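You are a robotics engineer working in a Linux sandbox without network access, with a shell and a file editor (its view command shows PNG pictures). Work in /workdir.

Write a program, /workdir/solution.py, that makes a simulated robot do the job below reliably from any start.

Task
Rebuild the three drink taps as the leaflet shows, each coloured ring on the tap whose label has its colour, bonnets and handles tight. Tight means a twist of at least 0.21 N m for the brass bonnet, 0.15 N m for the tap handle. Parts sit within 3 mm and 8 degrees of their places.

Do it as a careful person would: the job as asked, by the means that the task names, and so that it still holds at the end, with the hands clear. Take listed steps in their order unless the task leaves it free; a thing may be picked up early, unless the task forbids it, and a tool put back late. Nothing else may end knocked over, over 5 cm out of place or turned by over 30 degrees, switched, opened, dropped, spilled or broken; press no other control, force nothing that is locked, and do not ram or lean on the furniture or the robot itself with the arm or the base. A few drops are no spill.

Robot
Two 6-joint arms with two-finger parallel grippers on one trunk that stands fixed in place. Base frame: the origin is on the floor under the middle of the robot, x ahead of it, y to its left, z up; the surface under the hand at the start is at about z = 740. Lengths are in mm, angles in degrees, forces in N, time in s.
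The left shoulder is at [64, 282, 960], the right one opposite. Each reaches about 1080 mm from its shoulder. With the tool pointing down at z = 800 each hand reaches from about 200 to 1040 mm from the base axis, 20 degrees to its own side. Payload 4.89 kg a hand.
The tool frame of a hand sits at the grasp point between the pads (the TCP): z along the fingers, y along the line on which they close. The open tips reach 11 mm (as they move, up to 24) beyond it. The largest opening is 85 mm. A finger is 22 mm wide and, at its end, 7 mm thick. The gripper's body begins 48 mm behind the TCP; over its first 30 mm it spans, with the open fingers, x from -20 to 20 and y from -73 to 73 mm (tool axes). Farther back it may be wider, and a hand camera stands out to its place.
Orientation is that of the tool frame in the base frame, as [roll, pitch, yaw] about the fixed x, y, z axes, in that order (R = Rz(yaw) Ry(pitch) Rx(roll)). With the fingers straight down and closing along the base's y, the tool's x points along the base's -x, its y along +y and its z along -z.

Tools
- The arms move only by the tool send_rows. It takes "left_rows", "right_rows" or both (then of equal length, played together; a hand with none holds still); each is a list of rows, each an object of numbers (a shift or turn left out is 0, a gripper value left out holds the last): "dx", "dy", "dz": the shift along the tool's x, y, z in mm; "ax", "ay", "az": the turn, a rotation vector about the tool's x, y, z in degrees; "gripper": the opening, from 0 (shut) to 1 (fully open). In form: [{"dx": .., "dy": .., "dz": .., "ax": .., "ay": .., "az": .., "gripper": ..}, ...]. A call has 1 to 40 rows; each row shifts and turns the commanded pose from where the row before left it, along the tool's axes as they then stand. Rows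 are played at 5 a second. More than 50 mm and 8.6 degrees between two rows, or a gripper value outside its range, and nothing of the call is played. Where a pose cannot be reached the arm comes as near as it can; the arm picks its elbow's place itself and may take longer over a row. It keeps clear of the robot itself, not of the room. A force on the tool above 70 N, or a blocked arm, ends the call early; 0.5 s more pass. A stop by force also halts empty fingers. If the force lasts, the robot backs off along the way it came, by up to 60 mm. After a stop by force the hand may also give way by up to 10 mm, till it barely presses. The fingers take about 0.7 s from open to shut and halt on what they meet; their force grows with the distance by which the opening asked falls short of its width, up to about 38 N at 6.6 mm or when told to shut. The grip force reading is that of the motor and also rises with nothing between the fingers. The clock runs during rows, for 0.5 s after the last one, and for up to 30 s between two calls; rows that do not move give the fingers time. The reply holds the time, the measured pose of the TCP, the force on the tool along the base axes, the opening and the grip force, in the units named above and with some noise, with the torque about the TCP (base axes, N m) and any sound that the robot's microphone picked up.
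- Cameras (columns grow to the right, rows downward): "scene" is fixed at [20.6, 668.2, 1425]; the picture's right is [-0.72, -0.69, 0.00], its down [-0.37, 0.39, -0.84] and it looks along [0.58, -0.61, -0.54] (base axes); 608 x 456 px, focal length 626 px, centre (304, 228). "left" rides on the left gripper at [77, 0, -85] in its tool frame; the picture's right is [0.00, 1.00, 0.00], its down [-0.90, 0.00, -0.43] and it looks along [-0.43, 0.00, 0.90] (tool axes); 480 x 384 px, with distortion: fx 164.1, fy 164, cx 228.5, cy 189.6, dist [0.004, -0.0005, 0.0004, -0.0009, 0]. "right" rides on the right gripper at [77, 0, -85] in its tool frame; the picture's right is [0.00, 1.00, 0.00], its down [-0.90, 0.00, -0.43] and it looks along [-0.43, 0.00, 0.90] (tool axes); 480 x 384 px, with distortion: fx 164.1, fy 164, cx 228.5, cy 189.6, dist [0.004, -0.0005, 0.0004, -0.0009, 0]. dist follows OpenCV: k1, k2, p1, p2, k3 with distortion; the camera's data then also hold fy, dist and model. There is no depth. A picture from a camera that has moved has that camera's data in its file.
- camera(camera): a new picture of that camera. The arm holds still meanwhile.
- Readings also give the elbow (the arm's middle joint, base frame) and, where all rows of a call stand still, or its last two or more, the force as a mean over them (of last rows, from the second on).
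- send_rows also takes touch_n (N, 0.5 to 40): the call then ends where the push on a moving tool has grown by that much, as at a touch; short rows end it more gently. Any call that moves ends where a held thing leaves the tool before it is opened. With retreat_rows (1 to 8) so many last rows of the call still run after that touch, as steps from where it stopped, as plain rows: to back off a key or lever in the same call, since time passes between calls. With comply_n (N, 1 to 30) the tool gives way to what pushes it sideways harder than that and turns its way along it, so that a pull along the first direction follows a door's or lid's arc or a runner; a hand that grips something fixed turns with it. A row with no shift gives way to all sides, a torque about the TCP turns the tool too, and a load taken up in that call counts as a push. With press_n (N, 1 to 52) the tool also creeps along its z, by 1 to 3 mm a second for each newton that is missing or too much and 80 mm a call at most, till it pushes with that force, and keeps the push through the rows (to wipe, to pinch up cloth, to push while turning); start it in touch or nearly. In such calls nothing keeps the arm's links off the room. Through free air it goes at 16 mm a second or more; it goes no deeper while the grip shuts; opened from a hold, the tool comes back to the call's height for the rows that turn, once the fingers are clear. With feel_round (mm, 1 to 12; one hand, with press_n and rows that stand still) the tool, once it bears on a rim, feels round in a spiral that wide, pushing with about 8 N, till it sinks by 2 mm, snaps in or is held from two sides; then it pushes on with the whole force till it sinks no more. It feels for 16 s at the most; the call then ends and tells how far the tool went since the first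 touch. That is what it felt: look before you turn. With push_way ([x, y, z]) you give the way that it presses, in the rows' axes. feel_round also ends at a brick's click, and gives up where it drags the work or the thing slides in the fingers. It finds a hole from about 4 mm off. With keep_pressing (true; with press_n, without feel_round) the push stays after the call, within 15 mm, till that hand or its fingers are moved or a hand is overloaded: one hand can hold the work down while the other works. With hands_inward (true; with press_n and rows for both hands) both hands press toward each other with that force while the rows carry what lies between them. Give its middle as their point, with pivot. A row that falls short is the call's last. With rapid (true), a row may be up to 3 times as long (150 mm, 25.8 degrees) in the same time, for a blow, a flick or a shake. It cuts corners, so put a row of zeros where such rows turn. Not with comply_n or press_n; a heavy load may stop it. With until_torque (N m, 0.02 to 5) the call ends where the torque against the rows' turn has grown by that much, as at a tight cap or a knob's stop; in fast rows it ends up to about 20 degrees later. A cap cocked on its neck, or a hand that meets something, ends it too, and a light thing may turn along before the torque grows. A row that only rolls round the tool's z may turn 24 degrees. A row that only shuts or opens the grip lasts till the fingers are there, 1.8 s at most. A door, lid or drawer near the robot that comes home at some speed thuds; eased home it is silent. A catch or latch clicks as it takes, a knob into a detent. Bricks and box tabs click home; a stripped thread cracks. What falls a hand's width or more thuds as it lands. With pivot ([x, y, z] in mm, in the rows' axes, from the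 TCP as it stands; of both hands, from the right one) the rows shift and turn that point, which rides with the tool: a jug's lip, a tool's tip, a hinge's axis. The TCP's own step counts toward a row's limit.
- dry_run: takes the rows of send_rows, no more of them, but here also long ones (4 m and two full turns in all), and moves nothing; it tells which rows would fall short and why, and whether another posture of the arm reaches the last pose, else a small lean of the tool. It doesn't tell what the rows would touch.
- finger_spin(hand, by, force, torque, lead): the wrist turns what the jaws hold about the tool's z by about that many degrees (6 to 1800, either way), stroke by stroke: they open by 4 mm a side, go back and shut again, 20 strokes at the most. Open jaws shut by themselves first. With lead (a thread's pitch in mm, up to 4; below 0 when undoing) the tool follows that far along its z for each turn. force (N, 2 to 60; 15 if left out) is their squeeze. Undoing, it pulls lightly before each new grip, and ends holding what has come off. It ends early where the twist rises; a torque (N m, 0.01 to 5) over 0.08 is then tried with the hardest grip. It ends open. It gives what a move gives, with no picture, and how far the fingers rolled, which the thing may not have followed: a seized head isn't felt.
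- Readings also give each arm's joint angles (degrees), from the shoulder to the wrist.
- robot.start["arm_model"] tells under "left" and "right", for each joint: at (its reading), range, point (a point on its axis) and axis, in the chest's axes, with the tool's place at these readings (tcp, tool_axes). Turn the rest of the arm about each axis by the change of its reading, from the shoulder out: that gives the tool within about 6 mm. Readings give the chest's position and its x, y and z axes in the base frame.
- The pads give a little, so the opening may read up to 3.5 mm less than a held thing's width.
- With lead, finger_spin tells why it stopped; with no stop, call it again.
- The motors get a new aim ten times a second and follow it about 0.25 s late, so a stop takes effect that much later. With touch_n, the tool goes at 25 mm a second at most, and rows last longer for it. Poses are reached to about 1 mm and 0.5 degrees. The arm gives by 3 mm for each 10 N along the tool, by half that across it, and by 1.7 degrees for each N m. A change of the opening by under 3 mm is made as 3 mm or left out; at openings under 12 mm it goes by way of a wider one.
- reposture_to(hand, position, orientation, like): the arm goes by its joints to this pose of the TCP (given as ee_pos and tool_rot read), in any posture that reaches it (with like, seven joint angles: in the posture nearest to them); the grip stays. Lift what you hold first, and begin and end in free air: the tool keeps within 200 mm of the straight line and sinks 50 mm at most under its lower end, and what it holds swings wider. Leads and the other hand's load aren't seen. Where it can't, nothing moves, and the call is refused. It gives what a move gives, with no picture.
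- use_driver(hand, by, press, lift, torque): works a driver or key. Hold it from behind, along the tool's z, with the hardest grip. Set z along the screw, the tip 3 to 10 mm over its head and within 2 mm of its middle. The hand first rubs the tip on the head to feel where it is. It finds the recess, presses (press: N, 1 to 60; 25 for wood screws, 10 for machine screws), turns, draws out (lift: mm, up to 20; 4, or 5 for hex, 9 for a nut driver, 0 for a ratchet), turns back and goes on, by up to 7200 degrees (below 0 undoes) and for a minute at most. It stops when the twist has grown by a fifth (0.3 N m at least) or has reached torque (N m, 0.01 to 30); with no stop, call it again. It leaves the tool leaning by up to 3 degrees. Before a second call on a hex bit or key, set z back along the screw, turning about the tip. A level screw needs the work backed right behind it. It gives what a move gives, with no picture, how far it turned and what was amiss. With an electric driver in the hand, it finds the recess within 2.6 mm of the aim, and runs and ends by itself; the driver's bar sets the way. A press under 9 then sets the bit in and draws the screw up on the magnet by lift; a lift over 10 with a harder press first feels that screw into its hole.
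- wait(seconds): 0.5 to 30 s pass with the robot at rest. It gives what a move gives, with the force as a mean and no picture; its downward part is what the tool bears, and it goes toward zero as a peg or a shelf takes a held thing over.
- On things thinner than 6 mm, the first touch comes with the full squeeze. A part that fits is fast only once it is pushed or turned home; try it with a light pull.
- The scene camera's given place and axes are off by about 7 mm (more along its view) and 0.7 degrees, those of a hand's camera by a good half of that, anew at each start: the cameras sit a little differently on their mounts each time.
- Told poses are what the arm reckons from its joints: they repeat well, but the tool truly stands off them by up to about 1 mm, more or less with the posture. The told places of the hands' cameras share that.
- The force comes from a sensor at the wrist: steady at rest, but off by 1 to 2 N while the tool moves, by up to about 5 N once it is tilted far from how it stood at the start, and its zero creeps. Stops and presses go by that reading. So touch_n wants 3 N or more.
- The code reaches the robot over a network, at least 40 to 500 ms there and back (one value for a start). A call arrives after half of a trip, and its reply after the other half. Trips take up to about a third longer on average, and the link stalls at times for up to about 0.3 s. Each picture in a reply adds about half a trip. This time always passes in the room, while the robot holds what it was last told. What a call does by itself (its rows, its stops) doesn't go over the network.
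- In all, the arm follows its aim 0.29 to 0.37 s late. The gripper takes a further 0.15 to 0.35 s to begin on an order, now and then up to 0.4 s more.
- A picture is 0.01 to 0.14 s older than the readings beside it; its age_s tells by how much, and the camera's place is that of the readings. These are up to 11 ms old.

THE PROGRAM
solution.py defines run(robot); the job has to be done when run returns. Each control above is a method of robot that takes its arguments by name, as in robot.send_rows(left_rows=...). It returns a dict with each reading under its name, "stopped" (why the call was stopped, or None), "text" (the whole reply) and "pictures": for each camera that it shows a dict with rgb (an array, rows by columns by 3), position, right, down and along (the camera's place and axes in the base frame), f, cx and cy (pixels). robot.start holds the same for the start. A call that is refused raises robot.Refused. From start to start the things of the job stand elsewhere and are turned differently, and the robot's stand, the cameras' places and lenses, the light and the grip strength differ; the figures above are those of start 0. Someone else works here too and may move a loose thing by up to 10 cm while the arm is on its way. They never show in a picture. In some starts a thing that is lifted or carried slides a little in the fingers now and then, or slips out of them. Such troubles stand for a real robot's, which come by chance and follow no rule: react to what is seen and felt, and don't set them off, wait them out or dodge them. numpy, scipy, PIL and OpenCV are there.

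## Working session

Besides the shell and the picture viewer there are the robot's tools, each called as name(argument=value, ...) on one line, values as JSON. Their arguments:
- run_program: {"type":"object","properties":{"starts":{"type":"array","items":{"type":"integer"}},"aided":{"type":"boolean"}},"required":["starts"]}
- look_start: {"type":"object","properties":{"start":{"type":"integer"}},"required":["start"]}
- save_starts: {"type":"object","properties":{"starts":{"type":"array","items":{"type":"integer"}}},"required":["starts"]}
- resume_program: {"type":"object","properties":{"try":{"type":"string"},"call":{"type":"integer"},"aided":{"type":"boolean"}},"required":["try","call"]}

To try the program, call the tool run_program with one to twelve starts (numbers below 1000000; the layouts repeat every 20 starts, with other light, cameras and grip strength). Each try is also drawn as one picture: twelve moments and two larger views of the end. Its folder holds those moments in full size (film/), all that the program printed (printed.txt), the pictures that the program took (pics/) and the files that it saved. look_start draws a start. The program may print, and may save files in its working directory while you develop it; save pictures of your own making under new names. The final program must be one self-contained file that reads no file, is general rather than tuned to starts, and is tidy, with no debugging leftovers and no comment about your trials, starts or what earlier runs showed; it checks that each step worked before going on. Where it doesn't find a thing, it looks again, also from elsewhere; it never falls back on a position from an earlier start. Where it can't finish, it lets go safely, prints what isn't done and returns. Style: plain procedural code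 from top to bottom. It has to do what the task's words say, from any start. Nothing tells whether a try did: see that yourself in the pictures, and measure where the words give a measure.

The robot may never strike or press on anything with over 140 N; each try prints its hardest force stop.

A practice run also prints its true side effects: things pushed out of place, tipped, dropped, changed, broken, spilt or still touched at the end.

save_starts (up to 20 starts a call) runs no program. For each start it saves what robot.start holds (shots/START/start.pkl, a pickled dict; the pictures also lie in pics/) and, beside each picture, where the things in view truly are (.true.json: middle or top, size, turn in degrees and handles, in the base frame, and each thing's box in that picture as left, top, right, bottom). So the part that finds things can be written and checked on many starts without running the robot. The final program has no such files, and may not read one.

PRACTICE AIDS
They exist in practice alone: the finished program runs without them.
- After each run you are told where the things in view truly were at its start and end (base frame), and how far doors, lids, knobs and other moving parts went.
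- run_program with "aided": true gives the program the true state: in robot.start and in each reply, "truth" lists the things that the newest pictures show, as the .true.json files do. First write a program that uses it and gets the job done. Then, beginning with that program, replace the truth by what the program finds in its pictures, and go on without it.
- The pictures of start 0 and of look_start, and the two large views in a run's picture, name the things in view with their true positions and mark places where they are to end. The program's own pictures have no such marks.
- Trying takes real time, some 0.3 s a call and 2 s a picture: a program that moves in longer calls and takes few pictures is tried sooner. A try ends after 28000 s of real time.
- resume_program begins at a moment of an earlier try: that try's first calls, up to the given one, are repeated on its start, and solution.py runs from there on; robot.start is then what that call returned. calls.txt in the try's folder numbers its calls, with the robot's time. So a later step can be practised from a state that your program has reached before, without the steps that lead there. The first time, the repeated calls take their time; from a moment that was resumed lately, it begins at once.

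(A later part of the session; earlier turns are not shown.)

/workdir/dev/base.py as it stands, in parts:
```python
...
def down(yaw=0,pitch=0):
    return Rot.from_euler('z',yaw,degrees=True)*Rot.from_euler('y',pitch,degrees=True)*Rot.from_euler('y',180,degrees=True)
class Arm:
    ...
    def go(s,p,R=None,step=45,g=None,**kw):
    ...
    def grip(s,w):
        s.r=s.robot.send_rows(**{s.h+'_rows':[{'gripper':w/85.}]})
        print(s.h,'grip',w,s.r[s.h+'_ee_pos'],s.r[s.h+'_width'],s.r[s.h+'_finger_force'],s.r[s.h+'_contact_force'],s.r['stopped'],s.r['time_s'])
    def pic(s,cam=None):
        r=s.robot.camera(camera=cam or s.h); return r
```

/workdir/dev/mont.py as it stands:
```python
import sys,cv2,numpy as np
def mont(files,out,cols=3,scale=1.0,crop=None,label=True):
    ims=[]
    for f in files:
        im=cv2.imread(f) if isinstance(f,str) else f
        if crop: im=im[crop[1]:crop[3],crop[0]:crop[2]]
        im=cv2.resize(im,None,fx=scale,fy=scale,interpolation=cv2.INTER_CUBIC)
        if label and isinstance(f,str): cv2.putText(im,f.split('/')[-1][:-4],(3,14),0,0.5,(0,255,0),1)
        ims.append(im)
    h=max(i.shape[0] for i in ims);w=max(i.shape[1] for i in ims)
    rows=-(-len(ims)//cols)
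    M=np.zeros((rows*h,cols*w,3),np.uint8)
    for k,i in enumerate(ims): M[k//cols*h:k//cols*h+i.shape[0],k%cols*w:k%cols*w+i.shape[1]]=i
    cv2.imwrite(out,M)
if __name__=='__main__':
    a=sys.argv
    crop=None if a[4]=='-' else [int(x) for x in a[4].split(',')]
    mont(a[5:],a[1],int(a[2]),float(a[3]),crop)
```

View /workdir/v/m.png

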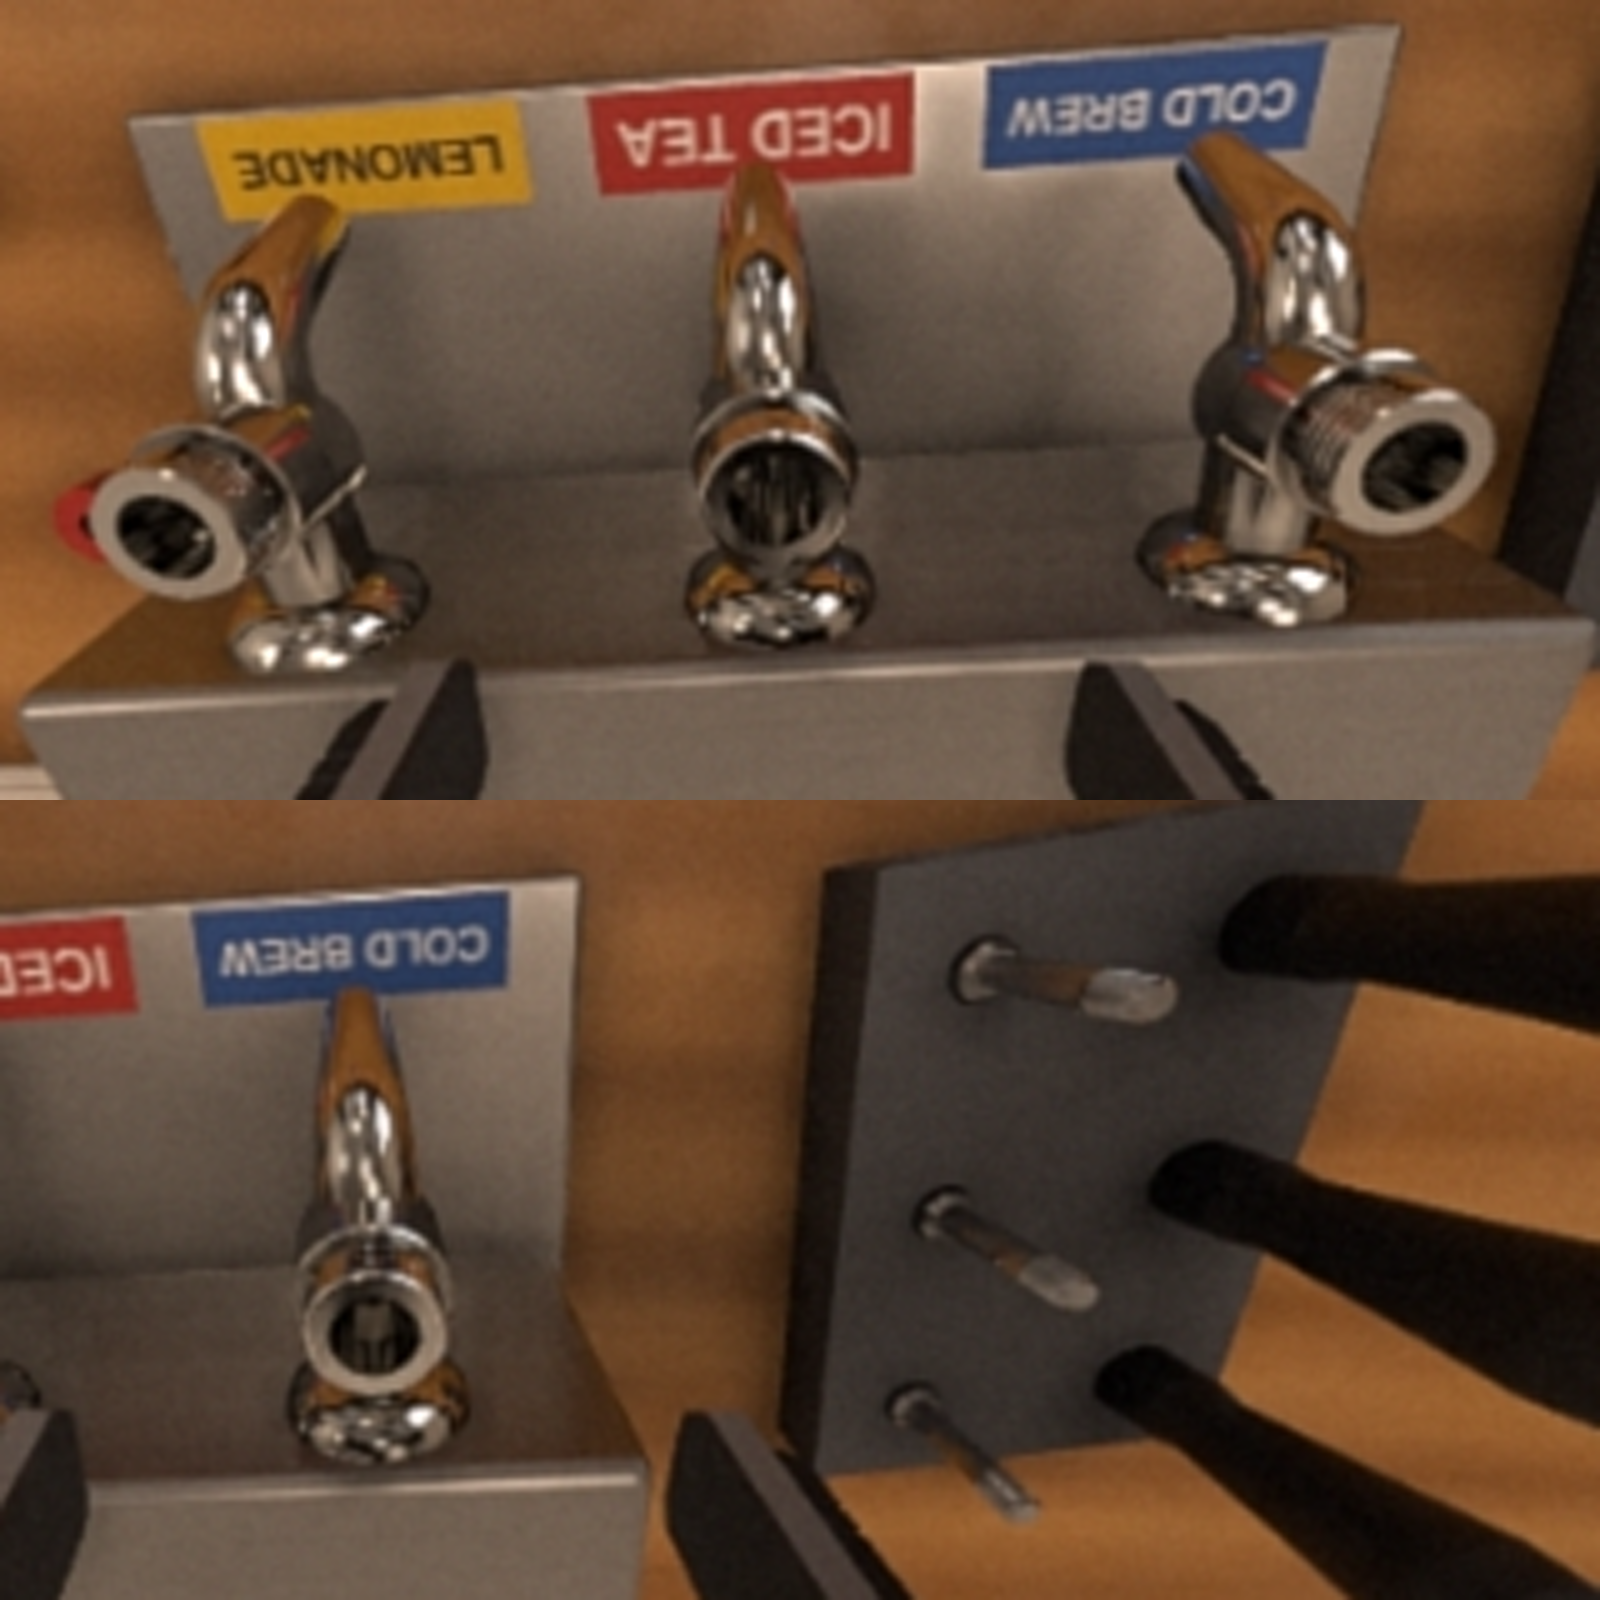

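View /workdir/runs/002_start0/film.png

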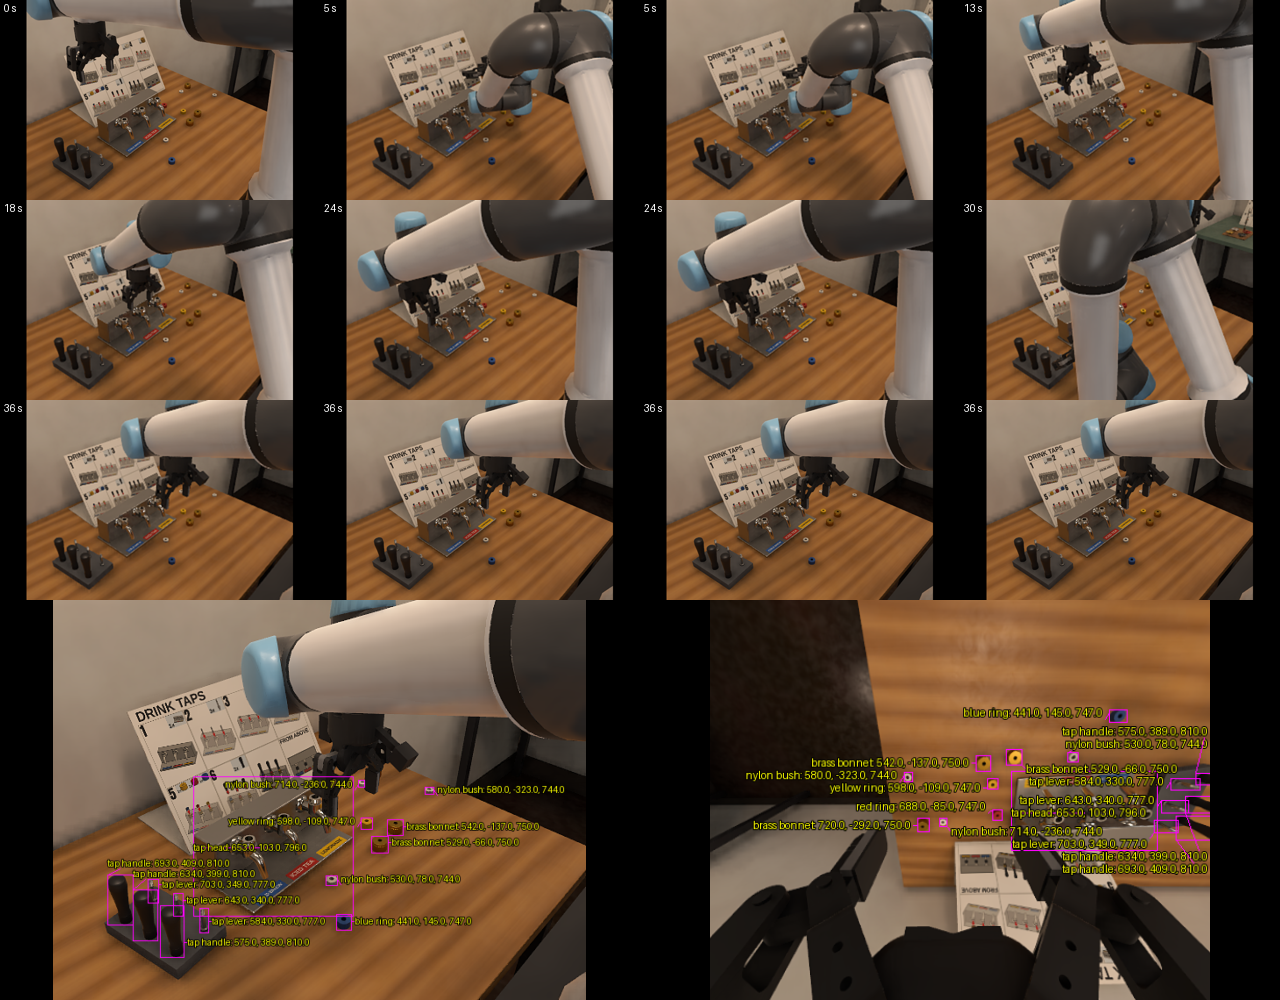

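```bash
cd /workdir; head -c 2500 runs/002_start0/printed.txt | tail -c 600; ls runs/002_start0/film; python3 -c "
import pickle,numpy as np
from scipy.spatial.transform import Rotation as Rot
for i in range(20):
    s=pickle.load(open(f'shots/{i}/start.pkl','rb'))
    o=[]
    for h in ['left','right']:
        p=s['pictures'][h]; R=Rot.from_euler('xyz',s[h+'_tool_rot'],degrees=True)
        o.append((R.inv().apply(p['position']-np.array(s[h+'_ee_pos'])).round(1).tolist(),R.inv().apply(p['along']).round(2).tolist(),p['f'],p['cx'],p['cy']))
    print(i,o,s['arm_model']['left']['point'][0])
"
```

```text
, 'yaw': 99.0, 'tilt': 0, 'foot_top_z': [764.0, 856.0]}, {'name': 'brass bonnet', 'centre': [542.0, -137.0, 750.0], 'size': [31.0, 31.0, 21.0], 'yaw': -3.0, 'tilt': 0, 'foot_top_z': [740.0, 761.0]}, {'name': 'tap handle', 'centre': [693.0, 409.0, 810.0], 'size': [29.0, 29.0, 92.0], 'yaw': 99.0, 'tilt': 0, 'foot_top_z': [764.0, 856.0]}]
left go [ 620  250 1000] -> [620.0, 250.1, 1000.3] [179.9, -0.1, 180.0] [0.0, 0.2, 0.5] 85.2 None [] 1.3
time_s: 1.3
left_ee_pos: [620.0, 250.1, 1000.3]
left_tool_rot: [179.9, -0.1, 180.0]
left_contact_force: [0.0, 0.2, 0.5]
left_moment: [-0.05, 0.01, 0.0]
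left_00_0s.png
01_5s.png
02_5s.png
03_13s.png
04_18s.png
05_24s.png
06_24s.png
07_30s.png
08_36s.png
09_36s.png
10_36s.png
11_36s.png
0 [([76.1, -0.7, -86.0], [-0.43, -0.0, 0.9], 164.1, 228.5, 189.6), ([76.5, 0.0, -85.8], [-0.43, -0.0, 0.9], 164.1, 228.5, 189.6)] [60.0, 420.0, 0.0]
1 [([76.7, 0.3, -85.5], [-0.43, -0.0, 0.9], 164.1, 228.5, 189.6), ([76.8, 0.4, -85.4], [-0.43, -0.0, 0.9], 164.1, 228.5, 189.6)] [60.0, 420.0, 0.0]
2 [([77.0, 0.9, -86.0], [-0.43, 0.0, 0.9], 164.1, 228.5, 189.6), ([76.7, 0.4, -85.6], [-0.43, -0.0, 0.9], 164.1, 228.5, 189.6)] [60.0, 420.0, 0.0]
3 [([77.1, 1.1, -85.9], [-0.43, -0.0, 0.9], 164.1, 228.5, 189.6), ([76.9, 0.4, -86.1], [-0.43, -0.0, 0.9], 164.1, 228.5, 189.6)] [60.0, 420.0, 0.0]
4 [([76.5, 0.2, -85.4], [-0.43, -0.0, 0.9], 164.1, 228.5, 189.6), ([76.6, 0.1, -85.1], [-0.43, -0.0, 0.9], 164.1, 228.5, 189.6)] [60.0, 420.0, 0.0]
5 [([76.2, 0.6, -85.9], [-0.43, 0.0, 0.9], 164.1, 228.5, 189.6), ([76.6, 0.2, -85.6], [-0.43, 0.0, 0.9], 164.1, 228.5, 189.6)] [60.0, 420.0, 0.0]
6 [([77.6, -0.6, -85.9], [-0.43, -0.0, 0.9], 164.1, 228.5, 189.6), ([77.0, -0.4, -85.6], [-0.43, -0.0, 0.9], 164.1, 228.5, 189.6)] [60.0, 420.0, 0.0]
7 [([77.1, -0.5, -86.0], [-0.43, 0.0, 0.9], 164.1, 228.5, 189.6), ([76.6, 0.1, -85.5], [-0.43, 0.0, 0.9], 164.1, 228.5, 189.6)] [60.0, 420.0, 0.0]
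8 [([77.0, -0.8, -86.2], [-0.43, -0.0, 0.9], 164.1, 228.5, 189.6), ([76.9, -0.2, -85.6], [-0.43, -0.0, 0.9], 164.1, 228.5, 189.6)] [60.0, 420.0, 0.0]
9 [([77.2, 0.3, -85.6], [-0.43, -0.0, 0.9], 164.1, 228.5, 189.6), ([77.2, 0.2, -85.5], [-0.43, -0.0, 0.9], 164.1, 228.5, 189.6)] [60.0, 420.0, 0.0]
10 [([76.2, 0.3, -86.1], [-0.43, -0.0, 0.9], 164.1, 228.5, 189.6), ([76.6, 0.1, -85.6], [-0.43, -0.0, 0.9], 164.1, 228.5, 189.6)] [60.0, 420.0, 0.0]
11 [([77.3, 0.5, -85.4], [-0.43, -0.0, 0.9], 164.1, 228.5, 189.6), ([76.9, 0.1, -85.2], [-0.43, -0.0, 0.9], 164.1, 228.5, 189.6)] [60.0, 420.0, 0.0]
12 [([77.4, 0.5, -85.6], [-0.43, 0.0, 0.9], 164.1, 228.5, 189.6), ([77.3, 0.1, -85.1], [-0.43, 0.0, 0.9], 164.1, 228.5, 189.6)] [60.0, 420.0, 0.0]
13 [([75.0, 0.5, -82.2], [-0.43, 0.0, 0.9], 164.1, 228.5, 189.6), ([77.0, 0.2, -85.4], [-0.43, 0.0, 0.9], 164.1, 228.5, 189.6)] [60.0, 420.0, 0.0]
14 [([76.3, 0.7, -86.1], [-0.43, -0.0, 0.9], 164.1, 228.5, 189.6), ([76.5, 0.3, -85.7], [-0.43, -0.0, 0.9], 164.1, 228.5, 189.6)] [60.0, 420.0, 0.0]
15 [([77.5, 0.1, -85.7], [-0.43, 0.0, 0.9], 164.1, 228.5, 189.6), ([77.3, -0.1, -85.4], [-0.43, 0.0, 0.9], 164.1, 228.5, 189.6)] [60.0, 420.0, 0.0]
16 [([77.3, -0.6, -85.6], [-0.43, 0.0, 0.9], 164.1, 228.5, 189.6), ([76.8, -0.4, -85.6], [-0.43, 0.0, 0.9], 164.1, 228.5, 189.6)] [60.0, 420.0, 0.0]
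17 [([76.3, 0.3, -85.4], [-0.43, 0.0, 0.9], 164.1, 228.5, 189.6), ([77.0, 0.2, -85.4], [-0.43, -0.0, 0.9], 164.1, 228.5, 189.6)] [60.0, 420.0, 0.0]
18 [([76.9, -0.6, -85.7], [-0.43, -0.0, 0.9], 164.1, 228.5, 189.6), ([77.0, -0.3, -85.4], [-0.43, -0.0, 0.9], 164.1, 228.5, 189.6)] [60.0, 420.0, 0.0]
19 [([77.4, 0.4, -85.9], [-0.43, 0.0, 0.9], 164.1, 228.5, 189.6), ([77.1, 0.0, -85.3], [-0.43, 0.0, 0.9], 164.1, 228.5, 189.6)] [60.0, 420.0, 0.0]
```

```bash
cd /workdir; cat >> dev/base.py <<'EOF'
class Log:
    def __init__(s,robot):
        s.robot=robot; s.start=robot.start; s.Refused=robot.Refused; s.log=[('start',{},robot.start)]
    def __getattr__(s,n):
        f=getattr(s.robot,n)
        def g(**kw):
            r=f(**kw); s.log.append((n,kw,r)); return r
        return g
    def save(s):
        pickle.dump(s.log,open('log.pkl','wb'))
def run(robot):
    robot=Log(robot)
    try: main(robot)
    finally: robot.save()
EOF
cat > dev/e2.py <<'EOF'
def main(robot):
    L=Arm(robot,'left'); R=Arm(robot,'right')
    for y in [0,-60,-120,-165,60,120,165]:
        L.go([630,103,960],down(y*0.5)) if abs(y)<100 else None
        L.go([630,103,900],down(y)); L.pic()
        if y==-165: L.go([630,103,950],down(0))
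    L.go([630,103,950],down(0))
    for p,y in [([630,193,885],0),([630,193,885],90),([630,13,885],-90),([630,13,885],0),([560,103,885],0),([700,103,885],0)]:
        L.go(p,down(y)); L.pic()
    L.go([600,200,950],down(0))
    for p,y in [([600,340,900],0),([600,340,900],90),([640,340,890],160),([690,360,900],0),([640,360,900],-90)]:
        L.go(p,down(y)); L.pic()
    L.go([450,250,900],down(0))
    for w in [85,60,45,35,28,20,10,0]:
        L.go([450,250,775],down(0),g=w/85); L.grip(w); L.pic()
        L.go([450,250,740],step=2,touch_n=4); r=robot.wait(seconds=0.5); print('W',w,r['left_width'],r['left_ee_pos'],r['left_contact_force'])
        L.go([450,250,775])
    L.go([584,330,900],down(99),g=30/85)
    L.go([584,330,850]);L.pic()
    L.go([584,330,812]);L.pic()
    L.grip(0);L.pic()
    L.go([584,330,850],step=5);L.pic()
    L.go([584,330,900]);L.pic()
    L.go([450,150,900],down(90));L.pic();L.pic('scene')
    R.go([450,-100,900],down(90))
    R.go([450,60,830],down(90,-30));R.pic()
    print(R.r['truth'])
EOF
cat dev/base.py dev/e2.py > solution.py
```

```text
(no output)
```

run_program(starts=[0], aided=true)

```text
start 0: the program ran to its end; ended at 136 s after 108 calls; force stops 0; side effects: tp lever0 is still touched; picture: runs/003_start0/film.png
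truly, at the start (base frame, mm): tap head middle [653.0, 103.0, 796.0], turned -86.0 degrees; tap lever middle [584.0, 330.0, 777.0], turned -81.0 degrees; nylon bush middle [580.0, -323.0, 744.0], turned -110.0 degrees; blue ring middle [441.0, 145.0, 747.0], turned 56.0 degrees; tap lever middle [643.0, 340.0, 777.0], turned -81.0 degrees; nylon bush middle [714.0, -236.0, 744.0], turned 24.0 degrees; red ring middle [688.0, -85.0, 747.0], turned -43.0 degrees; tap lever middle [703.0, 349.0, 777.0], turned -81.0 degrees; nylon bush middle [530.0, 78.0, 744.0], turned -54.0 degrees; yellow ring middle [598.0, -109.0, 747.0], turned 36.0 degrees; brass bonnet middle [529.0, -66.0, 750.0], turned -173.0 degrees; tap handle middle [575.0, 389.0, 810.0], turned 99.0 degrees; brass bonnet middle [720.0, -292.0, 750.0], turned 48.0 degrees; tap handle middle [634.0, 399.0, 810.0], turned 99.0 degrees; brass bonnet middle [542.0, -137.0, 750.0], turned -3.0 degrees; tap handle middle [693.0, 409.0, 810.0], turned 99.0 degrees
truly, at the end (base frame, mm): tap head middle [653.0, 103.0, 796.0], turned -86.0 degrees; tap lever middle [450.0, 150.0, 864.0], turned -90.0 degrees; nylon bush middle [580.0, -323.0, 744.0], turned -110.0 degrees; blue ring middle [441.0, 145.0, 747.0], turned 56.0 degrees; tap lever middle [643.0, 340.0, 777.0], turned -81.0 degrees; tap lever middle [703.0, 349.0, 777.0], turned -81.0 degrees; nylon bush middle [530.0, 78.0, 744.0], turned -54.0 degrees; brass bonnet middle [529.0, -66.0, 750.0], turned -173.0 degrees; tap handle middle [575.0, 389.0, 810.0], turned 99.0 degrees; tap handle middle [634.0, 399.0, 810.0], turned 99.0 degrees; tap handle middle [693.0, 409.0, 810.0], turned 99.0 degrees; drying rack middle [639.0, 369.0, 758.0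], turned -81.0 degrees; tap leaflet middle [880.0, 11.0, 873.0], turned -89.0 degrees
 -0.1, -89.9] [-0.1, 0.2, -0.4] 7.9 None [] 131.4
right go [ 450 -100  900] -> [450.1, -99.5, 899.5] [180.0, -0.3, -90.0] [0.8, -0.7, 0.1] 85.2 None [] 134.7
right go [450  60 830] -> [449.1, 60.8, 829.9] [179.8, 29.6, -89.9] [1.4, 0.2, -0.5] 85.2 None [] 136.2
[{'name': 'tap head', 'centre': [653.0, 103.0, 796.0], 'size': [290.0, 160.0, 112.0], 'yaw': -86.0, 'tilt': 0, 'foot_top_z': [740.0, 852.0]}, {'name': 'tap lever', 'centre': [449.0, 150.0, 864.0], 'size': [13.0, 13.0, 64.0], 'yaw': -90.0, 'tilt': 0, 'foot_top_z': [832.0, 896.0]}, {'name': 'nylon bush', 'centre': [580.0, -323.0, 744.0], 'size': [21.0, 20.0, 8.0], 'yaw': -110.0, 'tilt': 0, 'foot_top_z': [740.0, 748.0]}, {'name': 'blue ring', 'centre': [441.0, 145.0, 747.0], 'size': [24.0, 23.0, 14.0], 'yaw': 56.0, 'tilt': 0, 'foot_top_z': [740.0, 754.0]}, {'name': 'tap lever', 'centre': [643.0, 340.0, 777.0], 'size': [13.0, 13.0, 64.0], 'yaw': -81.0, 'tilt': 0, 'foot_top_z': [745.0, 808.0]}, {'name': 'nylon bush', 'centre': [714.0, -236.0, 744.0], 'size': [21.0, 20.0, 8.0], 'yaw': 24.0, 'tilt': 0, 'foot_top_z': [740.0, 748.0]}, {'name': 'red ring', 'centre': [688.0, -85.0, 747.0], 'size': [24.0, 23.0, 14.0], 'yaw': -43.0, 'tilt': 0, 'foot_top_z': [740.0, 754.0]}, {'name': 'tap lever', 'centre': [703.0, 349.0, 777.0], 'size': [13.0, 13.0, 64.0], 'yaw': -81.0, 'tilt': 0, 'foot_top_z': [745.0, 808.0]}, {'name': 'nylon bush', 'centre': [530.0, 78.0, 744.0], 'size': [21.0, 20.0, 8.0], 'yaw': -54.0, 'tilt': 0, 'foot_top_z': [740.0, 748.0]}, {'name': 'yellow ring', 'centre': [598.0, -109.0, 747.0], 'size': [24.0, 23.0, 14.0], 'yaw': 36.0, 'tilt': 0, 'foot_top_z': [740.0, 754.0]}, {'name': 'brass bonnet', 'centre': [529.0, -66.0, 750.0],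 'size': [31.0, 31.0, 21.0], 'yaw': -173.0, 'tilt': 0, 'foot_top_z': [740.0, 761.0]}, {'name': 'tap handle', 'centre': [575.0, 389.0, 810.0], 'size': [29.0, 29.0, 92.0], 'yaw': 99.0, 'tilt': 0, 'foot_top_z': [764.0, 856.0]}, {'name': 'brass bonnet', 'centre': [720.0, -292.0, 750.0], 'size': [31.0, 31.0, 21.0], 'yaw': 48.0, 'tilt': 0, 'foot_top_z': [740.0, 761.0]}, {'name': 'tap handle', 'centre': [634.0, 399.0, 810.0], 'size': [29.0, 29.0, 92.0], 'yaw': 99.0, 'tilt': 0, 'foot_top_z': [764.0, 856.0]}, {'name': 'brass bonnet', 'centre': [542.0, -137.0, 750.0], 'size': [31.0, 31.0, 21.0], 'yaw': -3.0, 'tilt': 0, 'foot_top_z': [740.0, 761.0]}, {'name': 'tap handle', 'centre': [693.0, 409.0, 810.0], 'size': [29.0, 29.0, 92.0], 'yaw': 99.0, 'tilt': 0, 'foot_top_z': [764.0, 856.0]}]
```

```bash
cd /workdir; grep -E "^W|grip" runs/003_start0/printed.txt | cut -c1-150; python3 - <<'EOF'
import pickle,numpy as np,sys,cv2
sys.path.insert(0,'dev')
from mont import mont
from scipy.spatial.transform import Rotation as Rot
log=pickle.load(open('runs/003_start0/log.pkl','rb'))
ims=[]
last=None
for i,(n,kw,r) in enumerate(log):
    if 'left_ee_pos' in r: last=r
    if n=='camera':
        h=kw['camera']; p=r['pictures'][h]
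        if i==2: print(r.keys())
        ims.append(p['rgb'][:,:,::-1].copy())
        if h=='scene': continue
        R=Rot.from_euler('xyz',last[h+'_tool_rot'],degrees=True)
        print(i,last[h+'_ee_pos'],last[h+'_tool_rot'],R.inv().apply(p['position']-np.array(last[h+'_ee_pos'])).round(1).tolist(),R.inv().apply(p['along']).round(3).tolist(),p['age_s'])
print([t for t in log[-1][2]['truth'] if 'rack' in t['name'] or 'leaf' in t['name']])
mont([cv2.resize(i,(480,384)) for i in ims[-8:]],'v/m.png',4)
EOF
```

```text
left grip 85 [469.5, 270.9, 776.1] 85.2 0.1 [-0.1, 0.2, 0.5] None 66.1
W 85 85.2 [469.5, 270.9, 750.6] [-0.3, -0.5, 0.7]
left grip 60 [450.7, 249.9, 775.0] 60.4 0.1 [0.2, -0.2, -0.2] None 74.3
W 60 60.4 [450.8, 250.2, 758.8] [-0.1, -0.5, 1.0]
left grip 45 [449.6, 250.2, 774.8] 45.1 0.1 [0.2, -0.1, -0.8] None 81.4
W 45 45.1 [449.4, 250.1, 761.4] [-0.2, -0.1, 0.3]
left grip 35 [450.2, 249.3, 775.2] 35.2 0.1 [-0.1, 0.0, -0.5] None 88.3
W 35 35.2 [450.2, 249.2, 762.8] [-0.4, -0.2, 0.7]
left grip 28 [450.2, 250.5, 774.9] 28.3 0.0 [-0.1, -0.2, -0.3] None 95.1
W 28 28.3 [450.1, 250.5, 763.6] [-0.1, -0.1, 0.3]
left grip 20 [449.6, 250.0, 775.0] 20.4 0.0 [0.0, -0.5, 0.1] None 101.7
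W 20 20.4 [449.3, 249.9, 763.9] [0.0, 0.1, 0.4]
left grip 10 [450.3, 250.7, 774.7] 10.3 0.1 [-0.1, -0.1, -0.6] None 108.3
W 10 10.3 [450.2, 250.7, 764.0] [-0.1, -0.2, 0.4]
left grip 0 [449.9, 249.9, 775.4] 0.0 27.2 [0.1, -0.2, -0.3] None 114.9
W 0 0.0 [450.0, 249.7, 763.6] [-0.3, 0.0, 0.7]
left grip 0 [584.4, 329.8, 812.4] 7.9 37.8 [0.0, -0.1, 0.1] None 125.9
3 [630.5, 103.0, 900.5] [180.0, 0.0, 180.0] [76.4, -0.6, -85.7] [-0.43, -0.0, 0.903] 0.107
6 [630.5, 102.9, 900.4] [-180.0, 0.2, 120.1] [76.2, 0.2, -86.1] [-0.43, -0.001, 0.903] 0.113
8 [630.4, 103.0, 900.5] [-179.9, 0.3, 60.0] [76.6, 0.4, -85.8] [-0.43, 0.001, 0.903] 0.12
10 [630.5, 103.0, 900.7] [-179.9, 0.0, 15.0] [77.3, 0.5, -86.1] [-0.43, 0.001, 0.903] 0.118
14 [630.7, 103.2, 900.2] [179.9, -0.1, -120.1] [77.1, -0.7, -86.0] [-0.43, -0.0, 0.903] 0.114
16 [630.8, 103.3, 900.3] [179.9, 0.0, -59.7] [77.6, -0.2, -86.2] [-0.429, 0.001, 0.903] 0.131
18 [630.9, 103.3, 900.4] [179.9, 0.0, -21.8] [77.3, 0.4, -85.8] [-0.43, 0.001, 0.903] 0.116
21 [641.2, 192.9, 885.2] [-179.7, -0.1, 173.1] [76.2, -0.4, -85.8] [-0.43, -0.0, 0.903] 0.103
23 [641.3, 192.6, 885.6] [-179.9, 0.0, -96.9] [77.3, -0.4, -86.0] [-0.429, 0.0, 0.903] 0.098
25 [620.3, 14.0, 885.8] [180.0, -0.1, 82.8] [76.3, 0.5, -86.0] [-0.431, -0.001, 0.902] 0.118
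27 [620.2, 14.2, 886.0] [179.9, -0.1, 172.9] [76.3, -0.7, -86.2] [-0.431, -0.0, 0.902] 0.123
29 [561.0, 112.5, 886.3] [180.0, 0.1, 172.8] [76.1, -0.9, -86.0] [-0.43, -0.001, 0.903] 0.099
31 [700.6, 94.9, 885.6] [-179.9, -0.2, 173.3] [76.2, -0.2, -85.9] [-0.431, -0.001, 0.902] 0.108
34 [629.3, 342.7, 900.3] [-179.7, -0.1, 173.3] [76.4, -0.4, -85.7] [-0.431, -0.0, 0.902] 0.114
36 [629.2, 342.3, 900.3] [-180.0, 0.0, -96.8] [77.5, -0.5, -85.9] [-0.429, -0.0, 0.903] 0.109
38 [669.1, 337.6, 890.7] [179.7, -0.1, -26.9] [77.6, 0.5, -86.0] [-0.429, 0.0, 0.903] 0.125
40 [721.6, 351.3, 900.8] [-179.9, -0.3, 173.2] [76.3, -0.5, -85.9] [-0.431, -0.001, 0.902] 0.102
42 [671.8, 357.9, 901.2] [-180.0, 0.0, 82.9] [76.1, 0.3, -86.0] [-0.431, 0.0, 0.902] 0.131
46 [469.5, 270.9, 776.1] [-179.9, -0.1, 172.8] [76.2, -0.4, -86.0] [-0.431, -0.002, 0.902] 0.11
52 [450.7, 249.9, 775.0] [-179.9, 0.0, -179.6] [76.1, -0.3, -86.2] [-0.43, -0.001, 0.903] 0.122
58 [449.6, 250.2, 774.8] [-179.9, 0.0, 179.9] [76.6, -0.7, -86.0] [-0.43, -0.001, 0.903] 0.117
64 [450.2, 249.3, 775.2] [-179.9, 0.0, 179.9] [76.4, -0.4, -85.8] [-0.43, -0.002, 0.903] 0.116
70 [450.2, 250.5, 774.9] [179.5, 0.1, -179.7] [76.4, -0.5, -86.4] [-0.43, -0.002, 0.903] 0.125
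76 [449.6, 250.0, 775.0] [-179.8, 0.1, 179.8] [76.4, -0.6, -86.0] [-0.43, -0.002, 0.903] 0.128
82 [450.3, 250.7, 774.7] [-179.7, 0.1, 179.8] [76.1, -0.6, -86.3] [-0.43, -0.0, 0.903] 0.117
88 [449.9, 249.9, 775.4] [179.9, -0.1, -179.7] [76.4, -0.8, -85.9] [-0.43, -0.001, 0.903] 0.113
94 [584.6, 329.8, 849.9] [-180.0, 0.3, -81.1] [77.4, -0.4, -85.5] [-0.43, -0.001, 0.903] 0.111
96 [584.6, 329.8, 812.5] [-179.9, 0.3, -81.1] [77.6, -0.7, -85.8] [-0.429, 0.001, 0.903] 0.108
98 [584.4, 329.8, 812.4] [-179.9, 0.3, -81.1] [77.6, -0.6, -86.0] [-0.429, 0.0, 0.903] 0.128
100 [584.0, 329.6, 850.6] [-179.9, 0.3, -81.1] [77.5, -0.4, -86.0] [-0.429, 0.001, 0.903] 0.112
102 [583.9, 329.7, 900.3] [-180.0, 0.3, -81.1] [77.7, -0.2, -86.3] [-0.429, -0.0, 0.903] 0.122
104 [449.8, 149.6, 899.8] [-180.0, -0.1, -89.9] [77.4, -0.6, -86.0] [-0.429, 0.0, 0.903] 0.124
108 [449.1, 60.8, 829.9] [179.8, 29.6, -89.9] [76.6, -0.5, -85.6] [-0.432, -0.001, 0.902] 0.118
[{'name': 'drying rack', 'centre': [639.0, 369.0, 758.0], 'size': [110.0, 170.0, 37.0], 'yaw': -81.0, 'tilt': 0, 'foot_top_z': [740.0, 777.0]}, {'name': 'tap leaflet', 'centre': [880.0, 11.0, 873.0], 'size': [420.0, 193.0, 265.0], 'yaw': -89.0, 'tilt': 0, 'foot_top_z': [740.0, 1005.0]}]
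```

View /workdir/v/m.png

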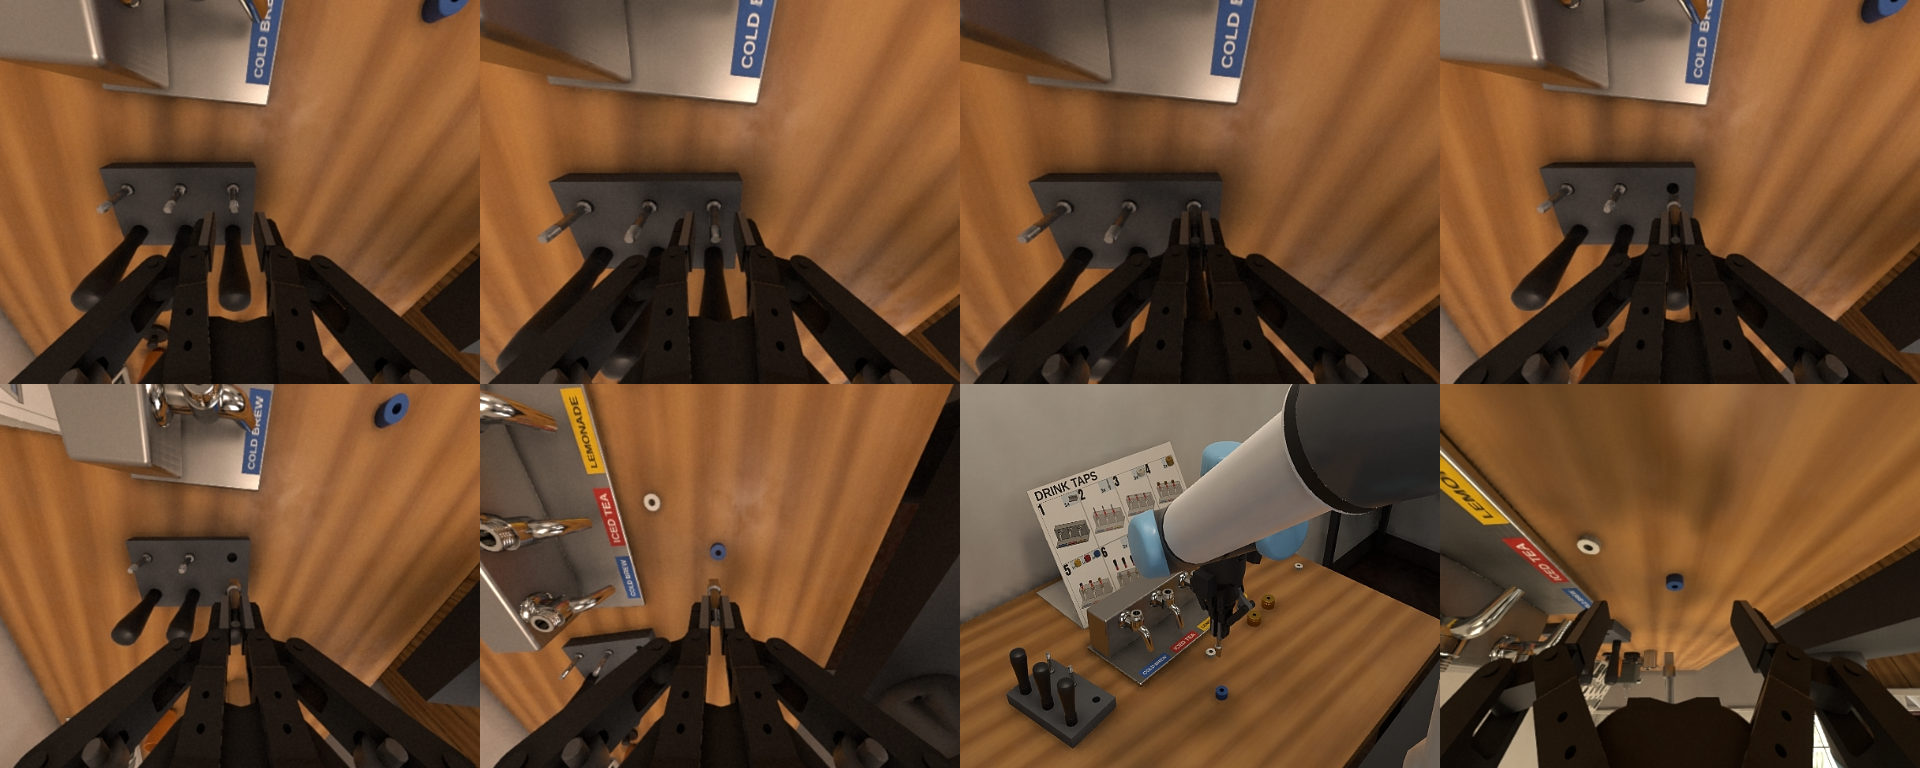

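```bash
cd /workdir; python3 - <<'EOF'
import pickle,numpy as np,sys,cv2
sys.path.insert(0,'dev')
from mont import mont
log=pickle.load(open('runs/003_start0/log.pkl','rb'))
def c(n,x0,y0,x1,y1,s):
    im=list(log[n][2]['pictures'].values())[0]['rgb'][y0:y1,x0:x1,::-1]
    im=(255*(im/255.)**0.7).astype(np.uint8)
    return cv2.resize(im,None,fx=s,fy=s,interpolation=cv2.INTER_CUBIC)
mont([c(100,195,170,275,260,7),c(104,195,170,275,260,7),c(105,225,210,305,300,7),c(108,190,230,270,320,7),c(96,50,175,180,265,5),c(38,150,60,300,200,4)],'v/m.png',3)
EOF
```

```text
(no output)
```

View /workdir/v/m.png

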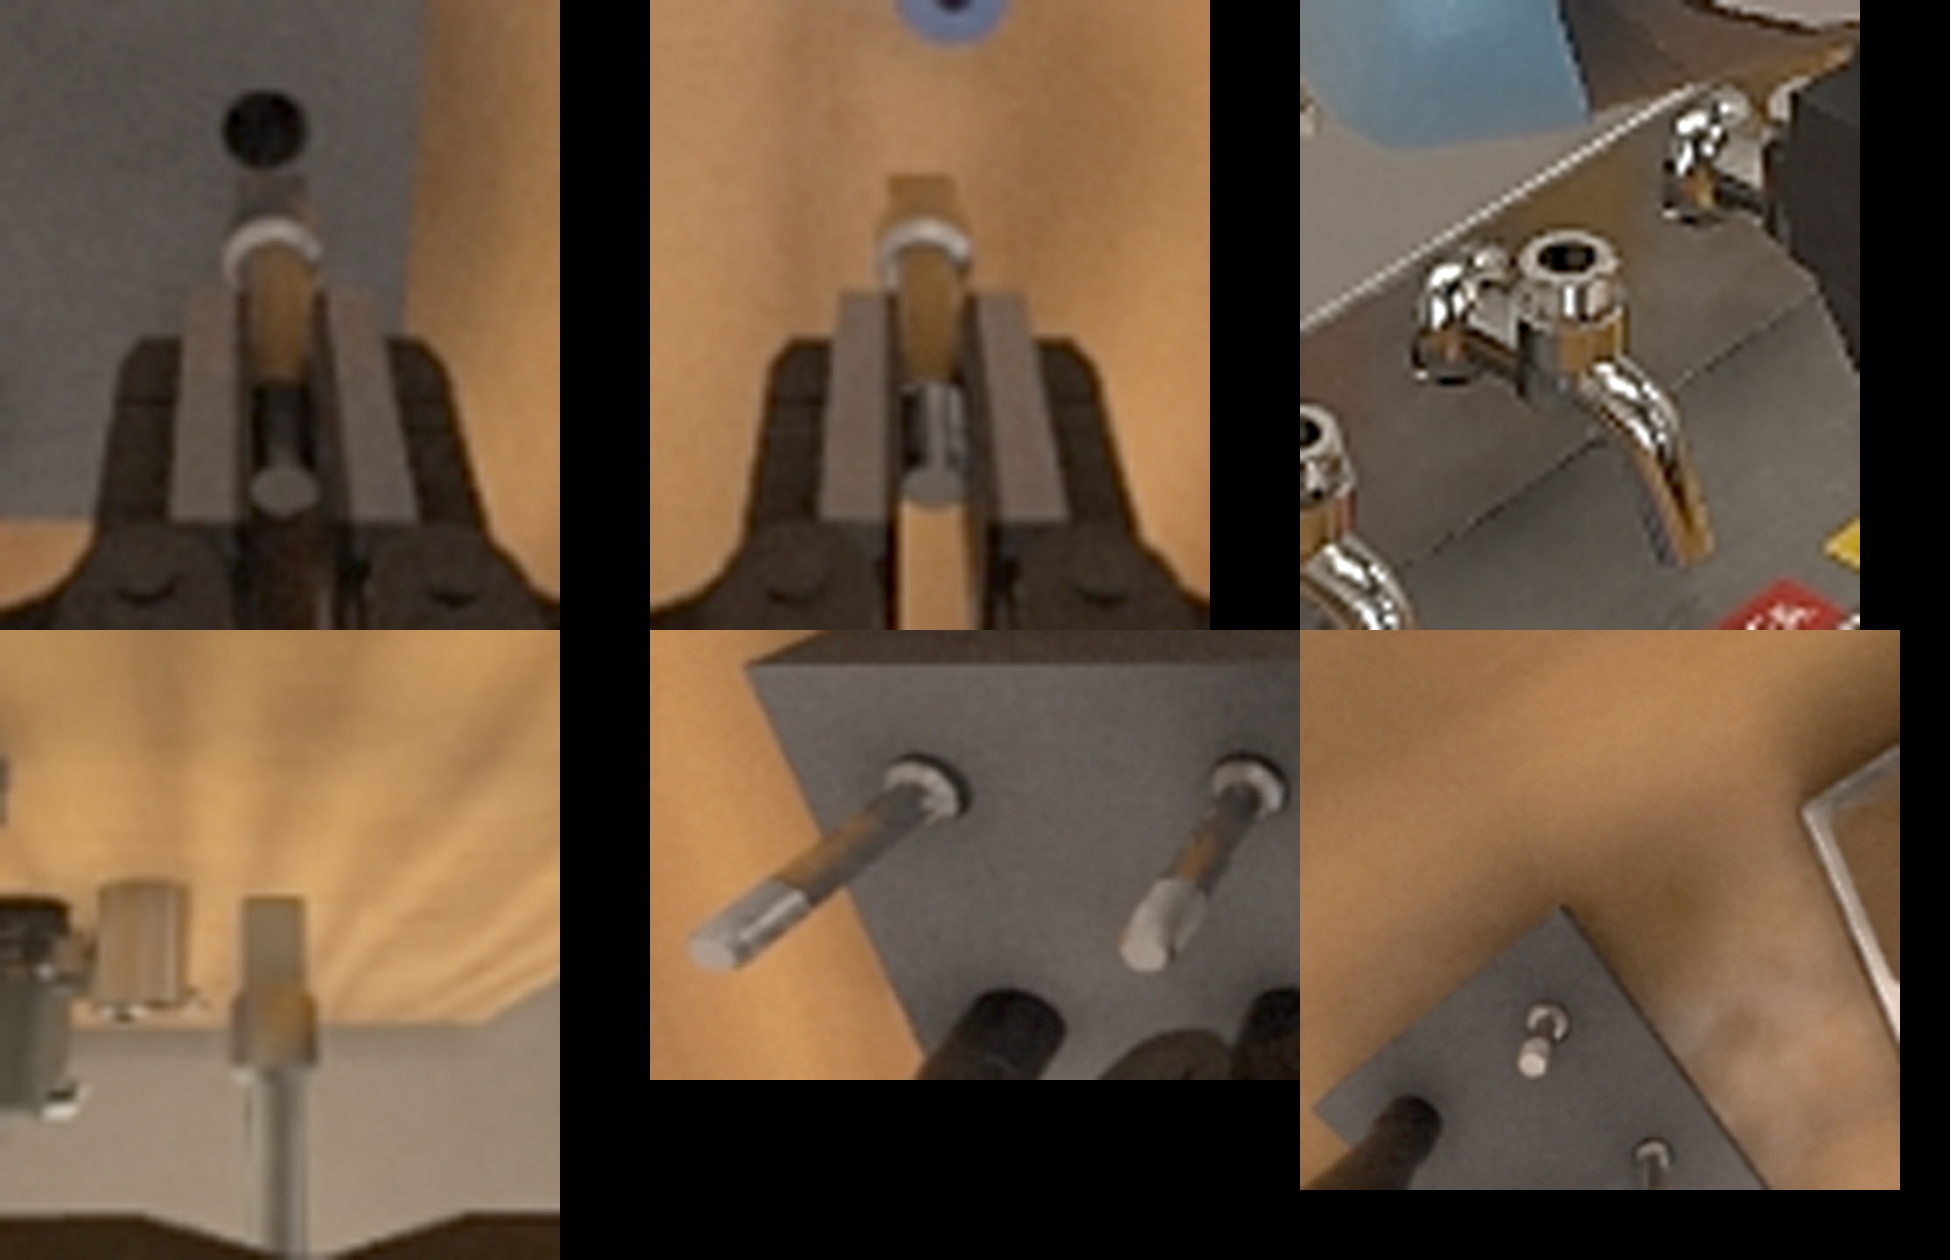

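```bash
cd /workdir; python3 - <<'EOF'
import pickle,numpy as np,sys,cv2
sys.path.insert(0,'dev')
from mont import mont
log=pickle.load(open('runs/003_start0/log.pkl','rb'))
def proj(p,P):
    d=np.array(P)-p['position']; z=d@p['along']
    return p['cx']+p['f']*(d@p['right'])/z, p['cy']+p['f']*(d@p['down'])/z
ims=[]
for n,P in [(6,(622,192,852)),(8,(622,192,852)),(14,(635,12,852)),(16,(635,12,852)),(23,(628,102,852)),(25,(628,102,852)),(31,(628,102,852)),(29,(628,102,852)),(3,(628,102,852)),(10,(628,102,852)),(18,(628,102,852)),(21,(622,192,852))]:
    p=log[n][2]['pictures']['left']; u,v=proj(p,P)
    im=cv2.getRectSubPix(p['rgb'][:,:,::-1].copy(),(64,64),(u,v))
    im=(255*(im/255.)**0.7).astype(np.uint8)
    ims.append(cv2.resize(im,None,fx=6,fy=6,interpolation=cv2.INTER_CUBIC))
mont(ims,'v/m.png',4)
EOF
```

```text
(no output)
```

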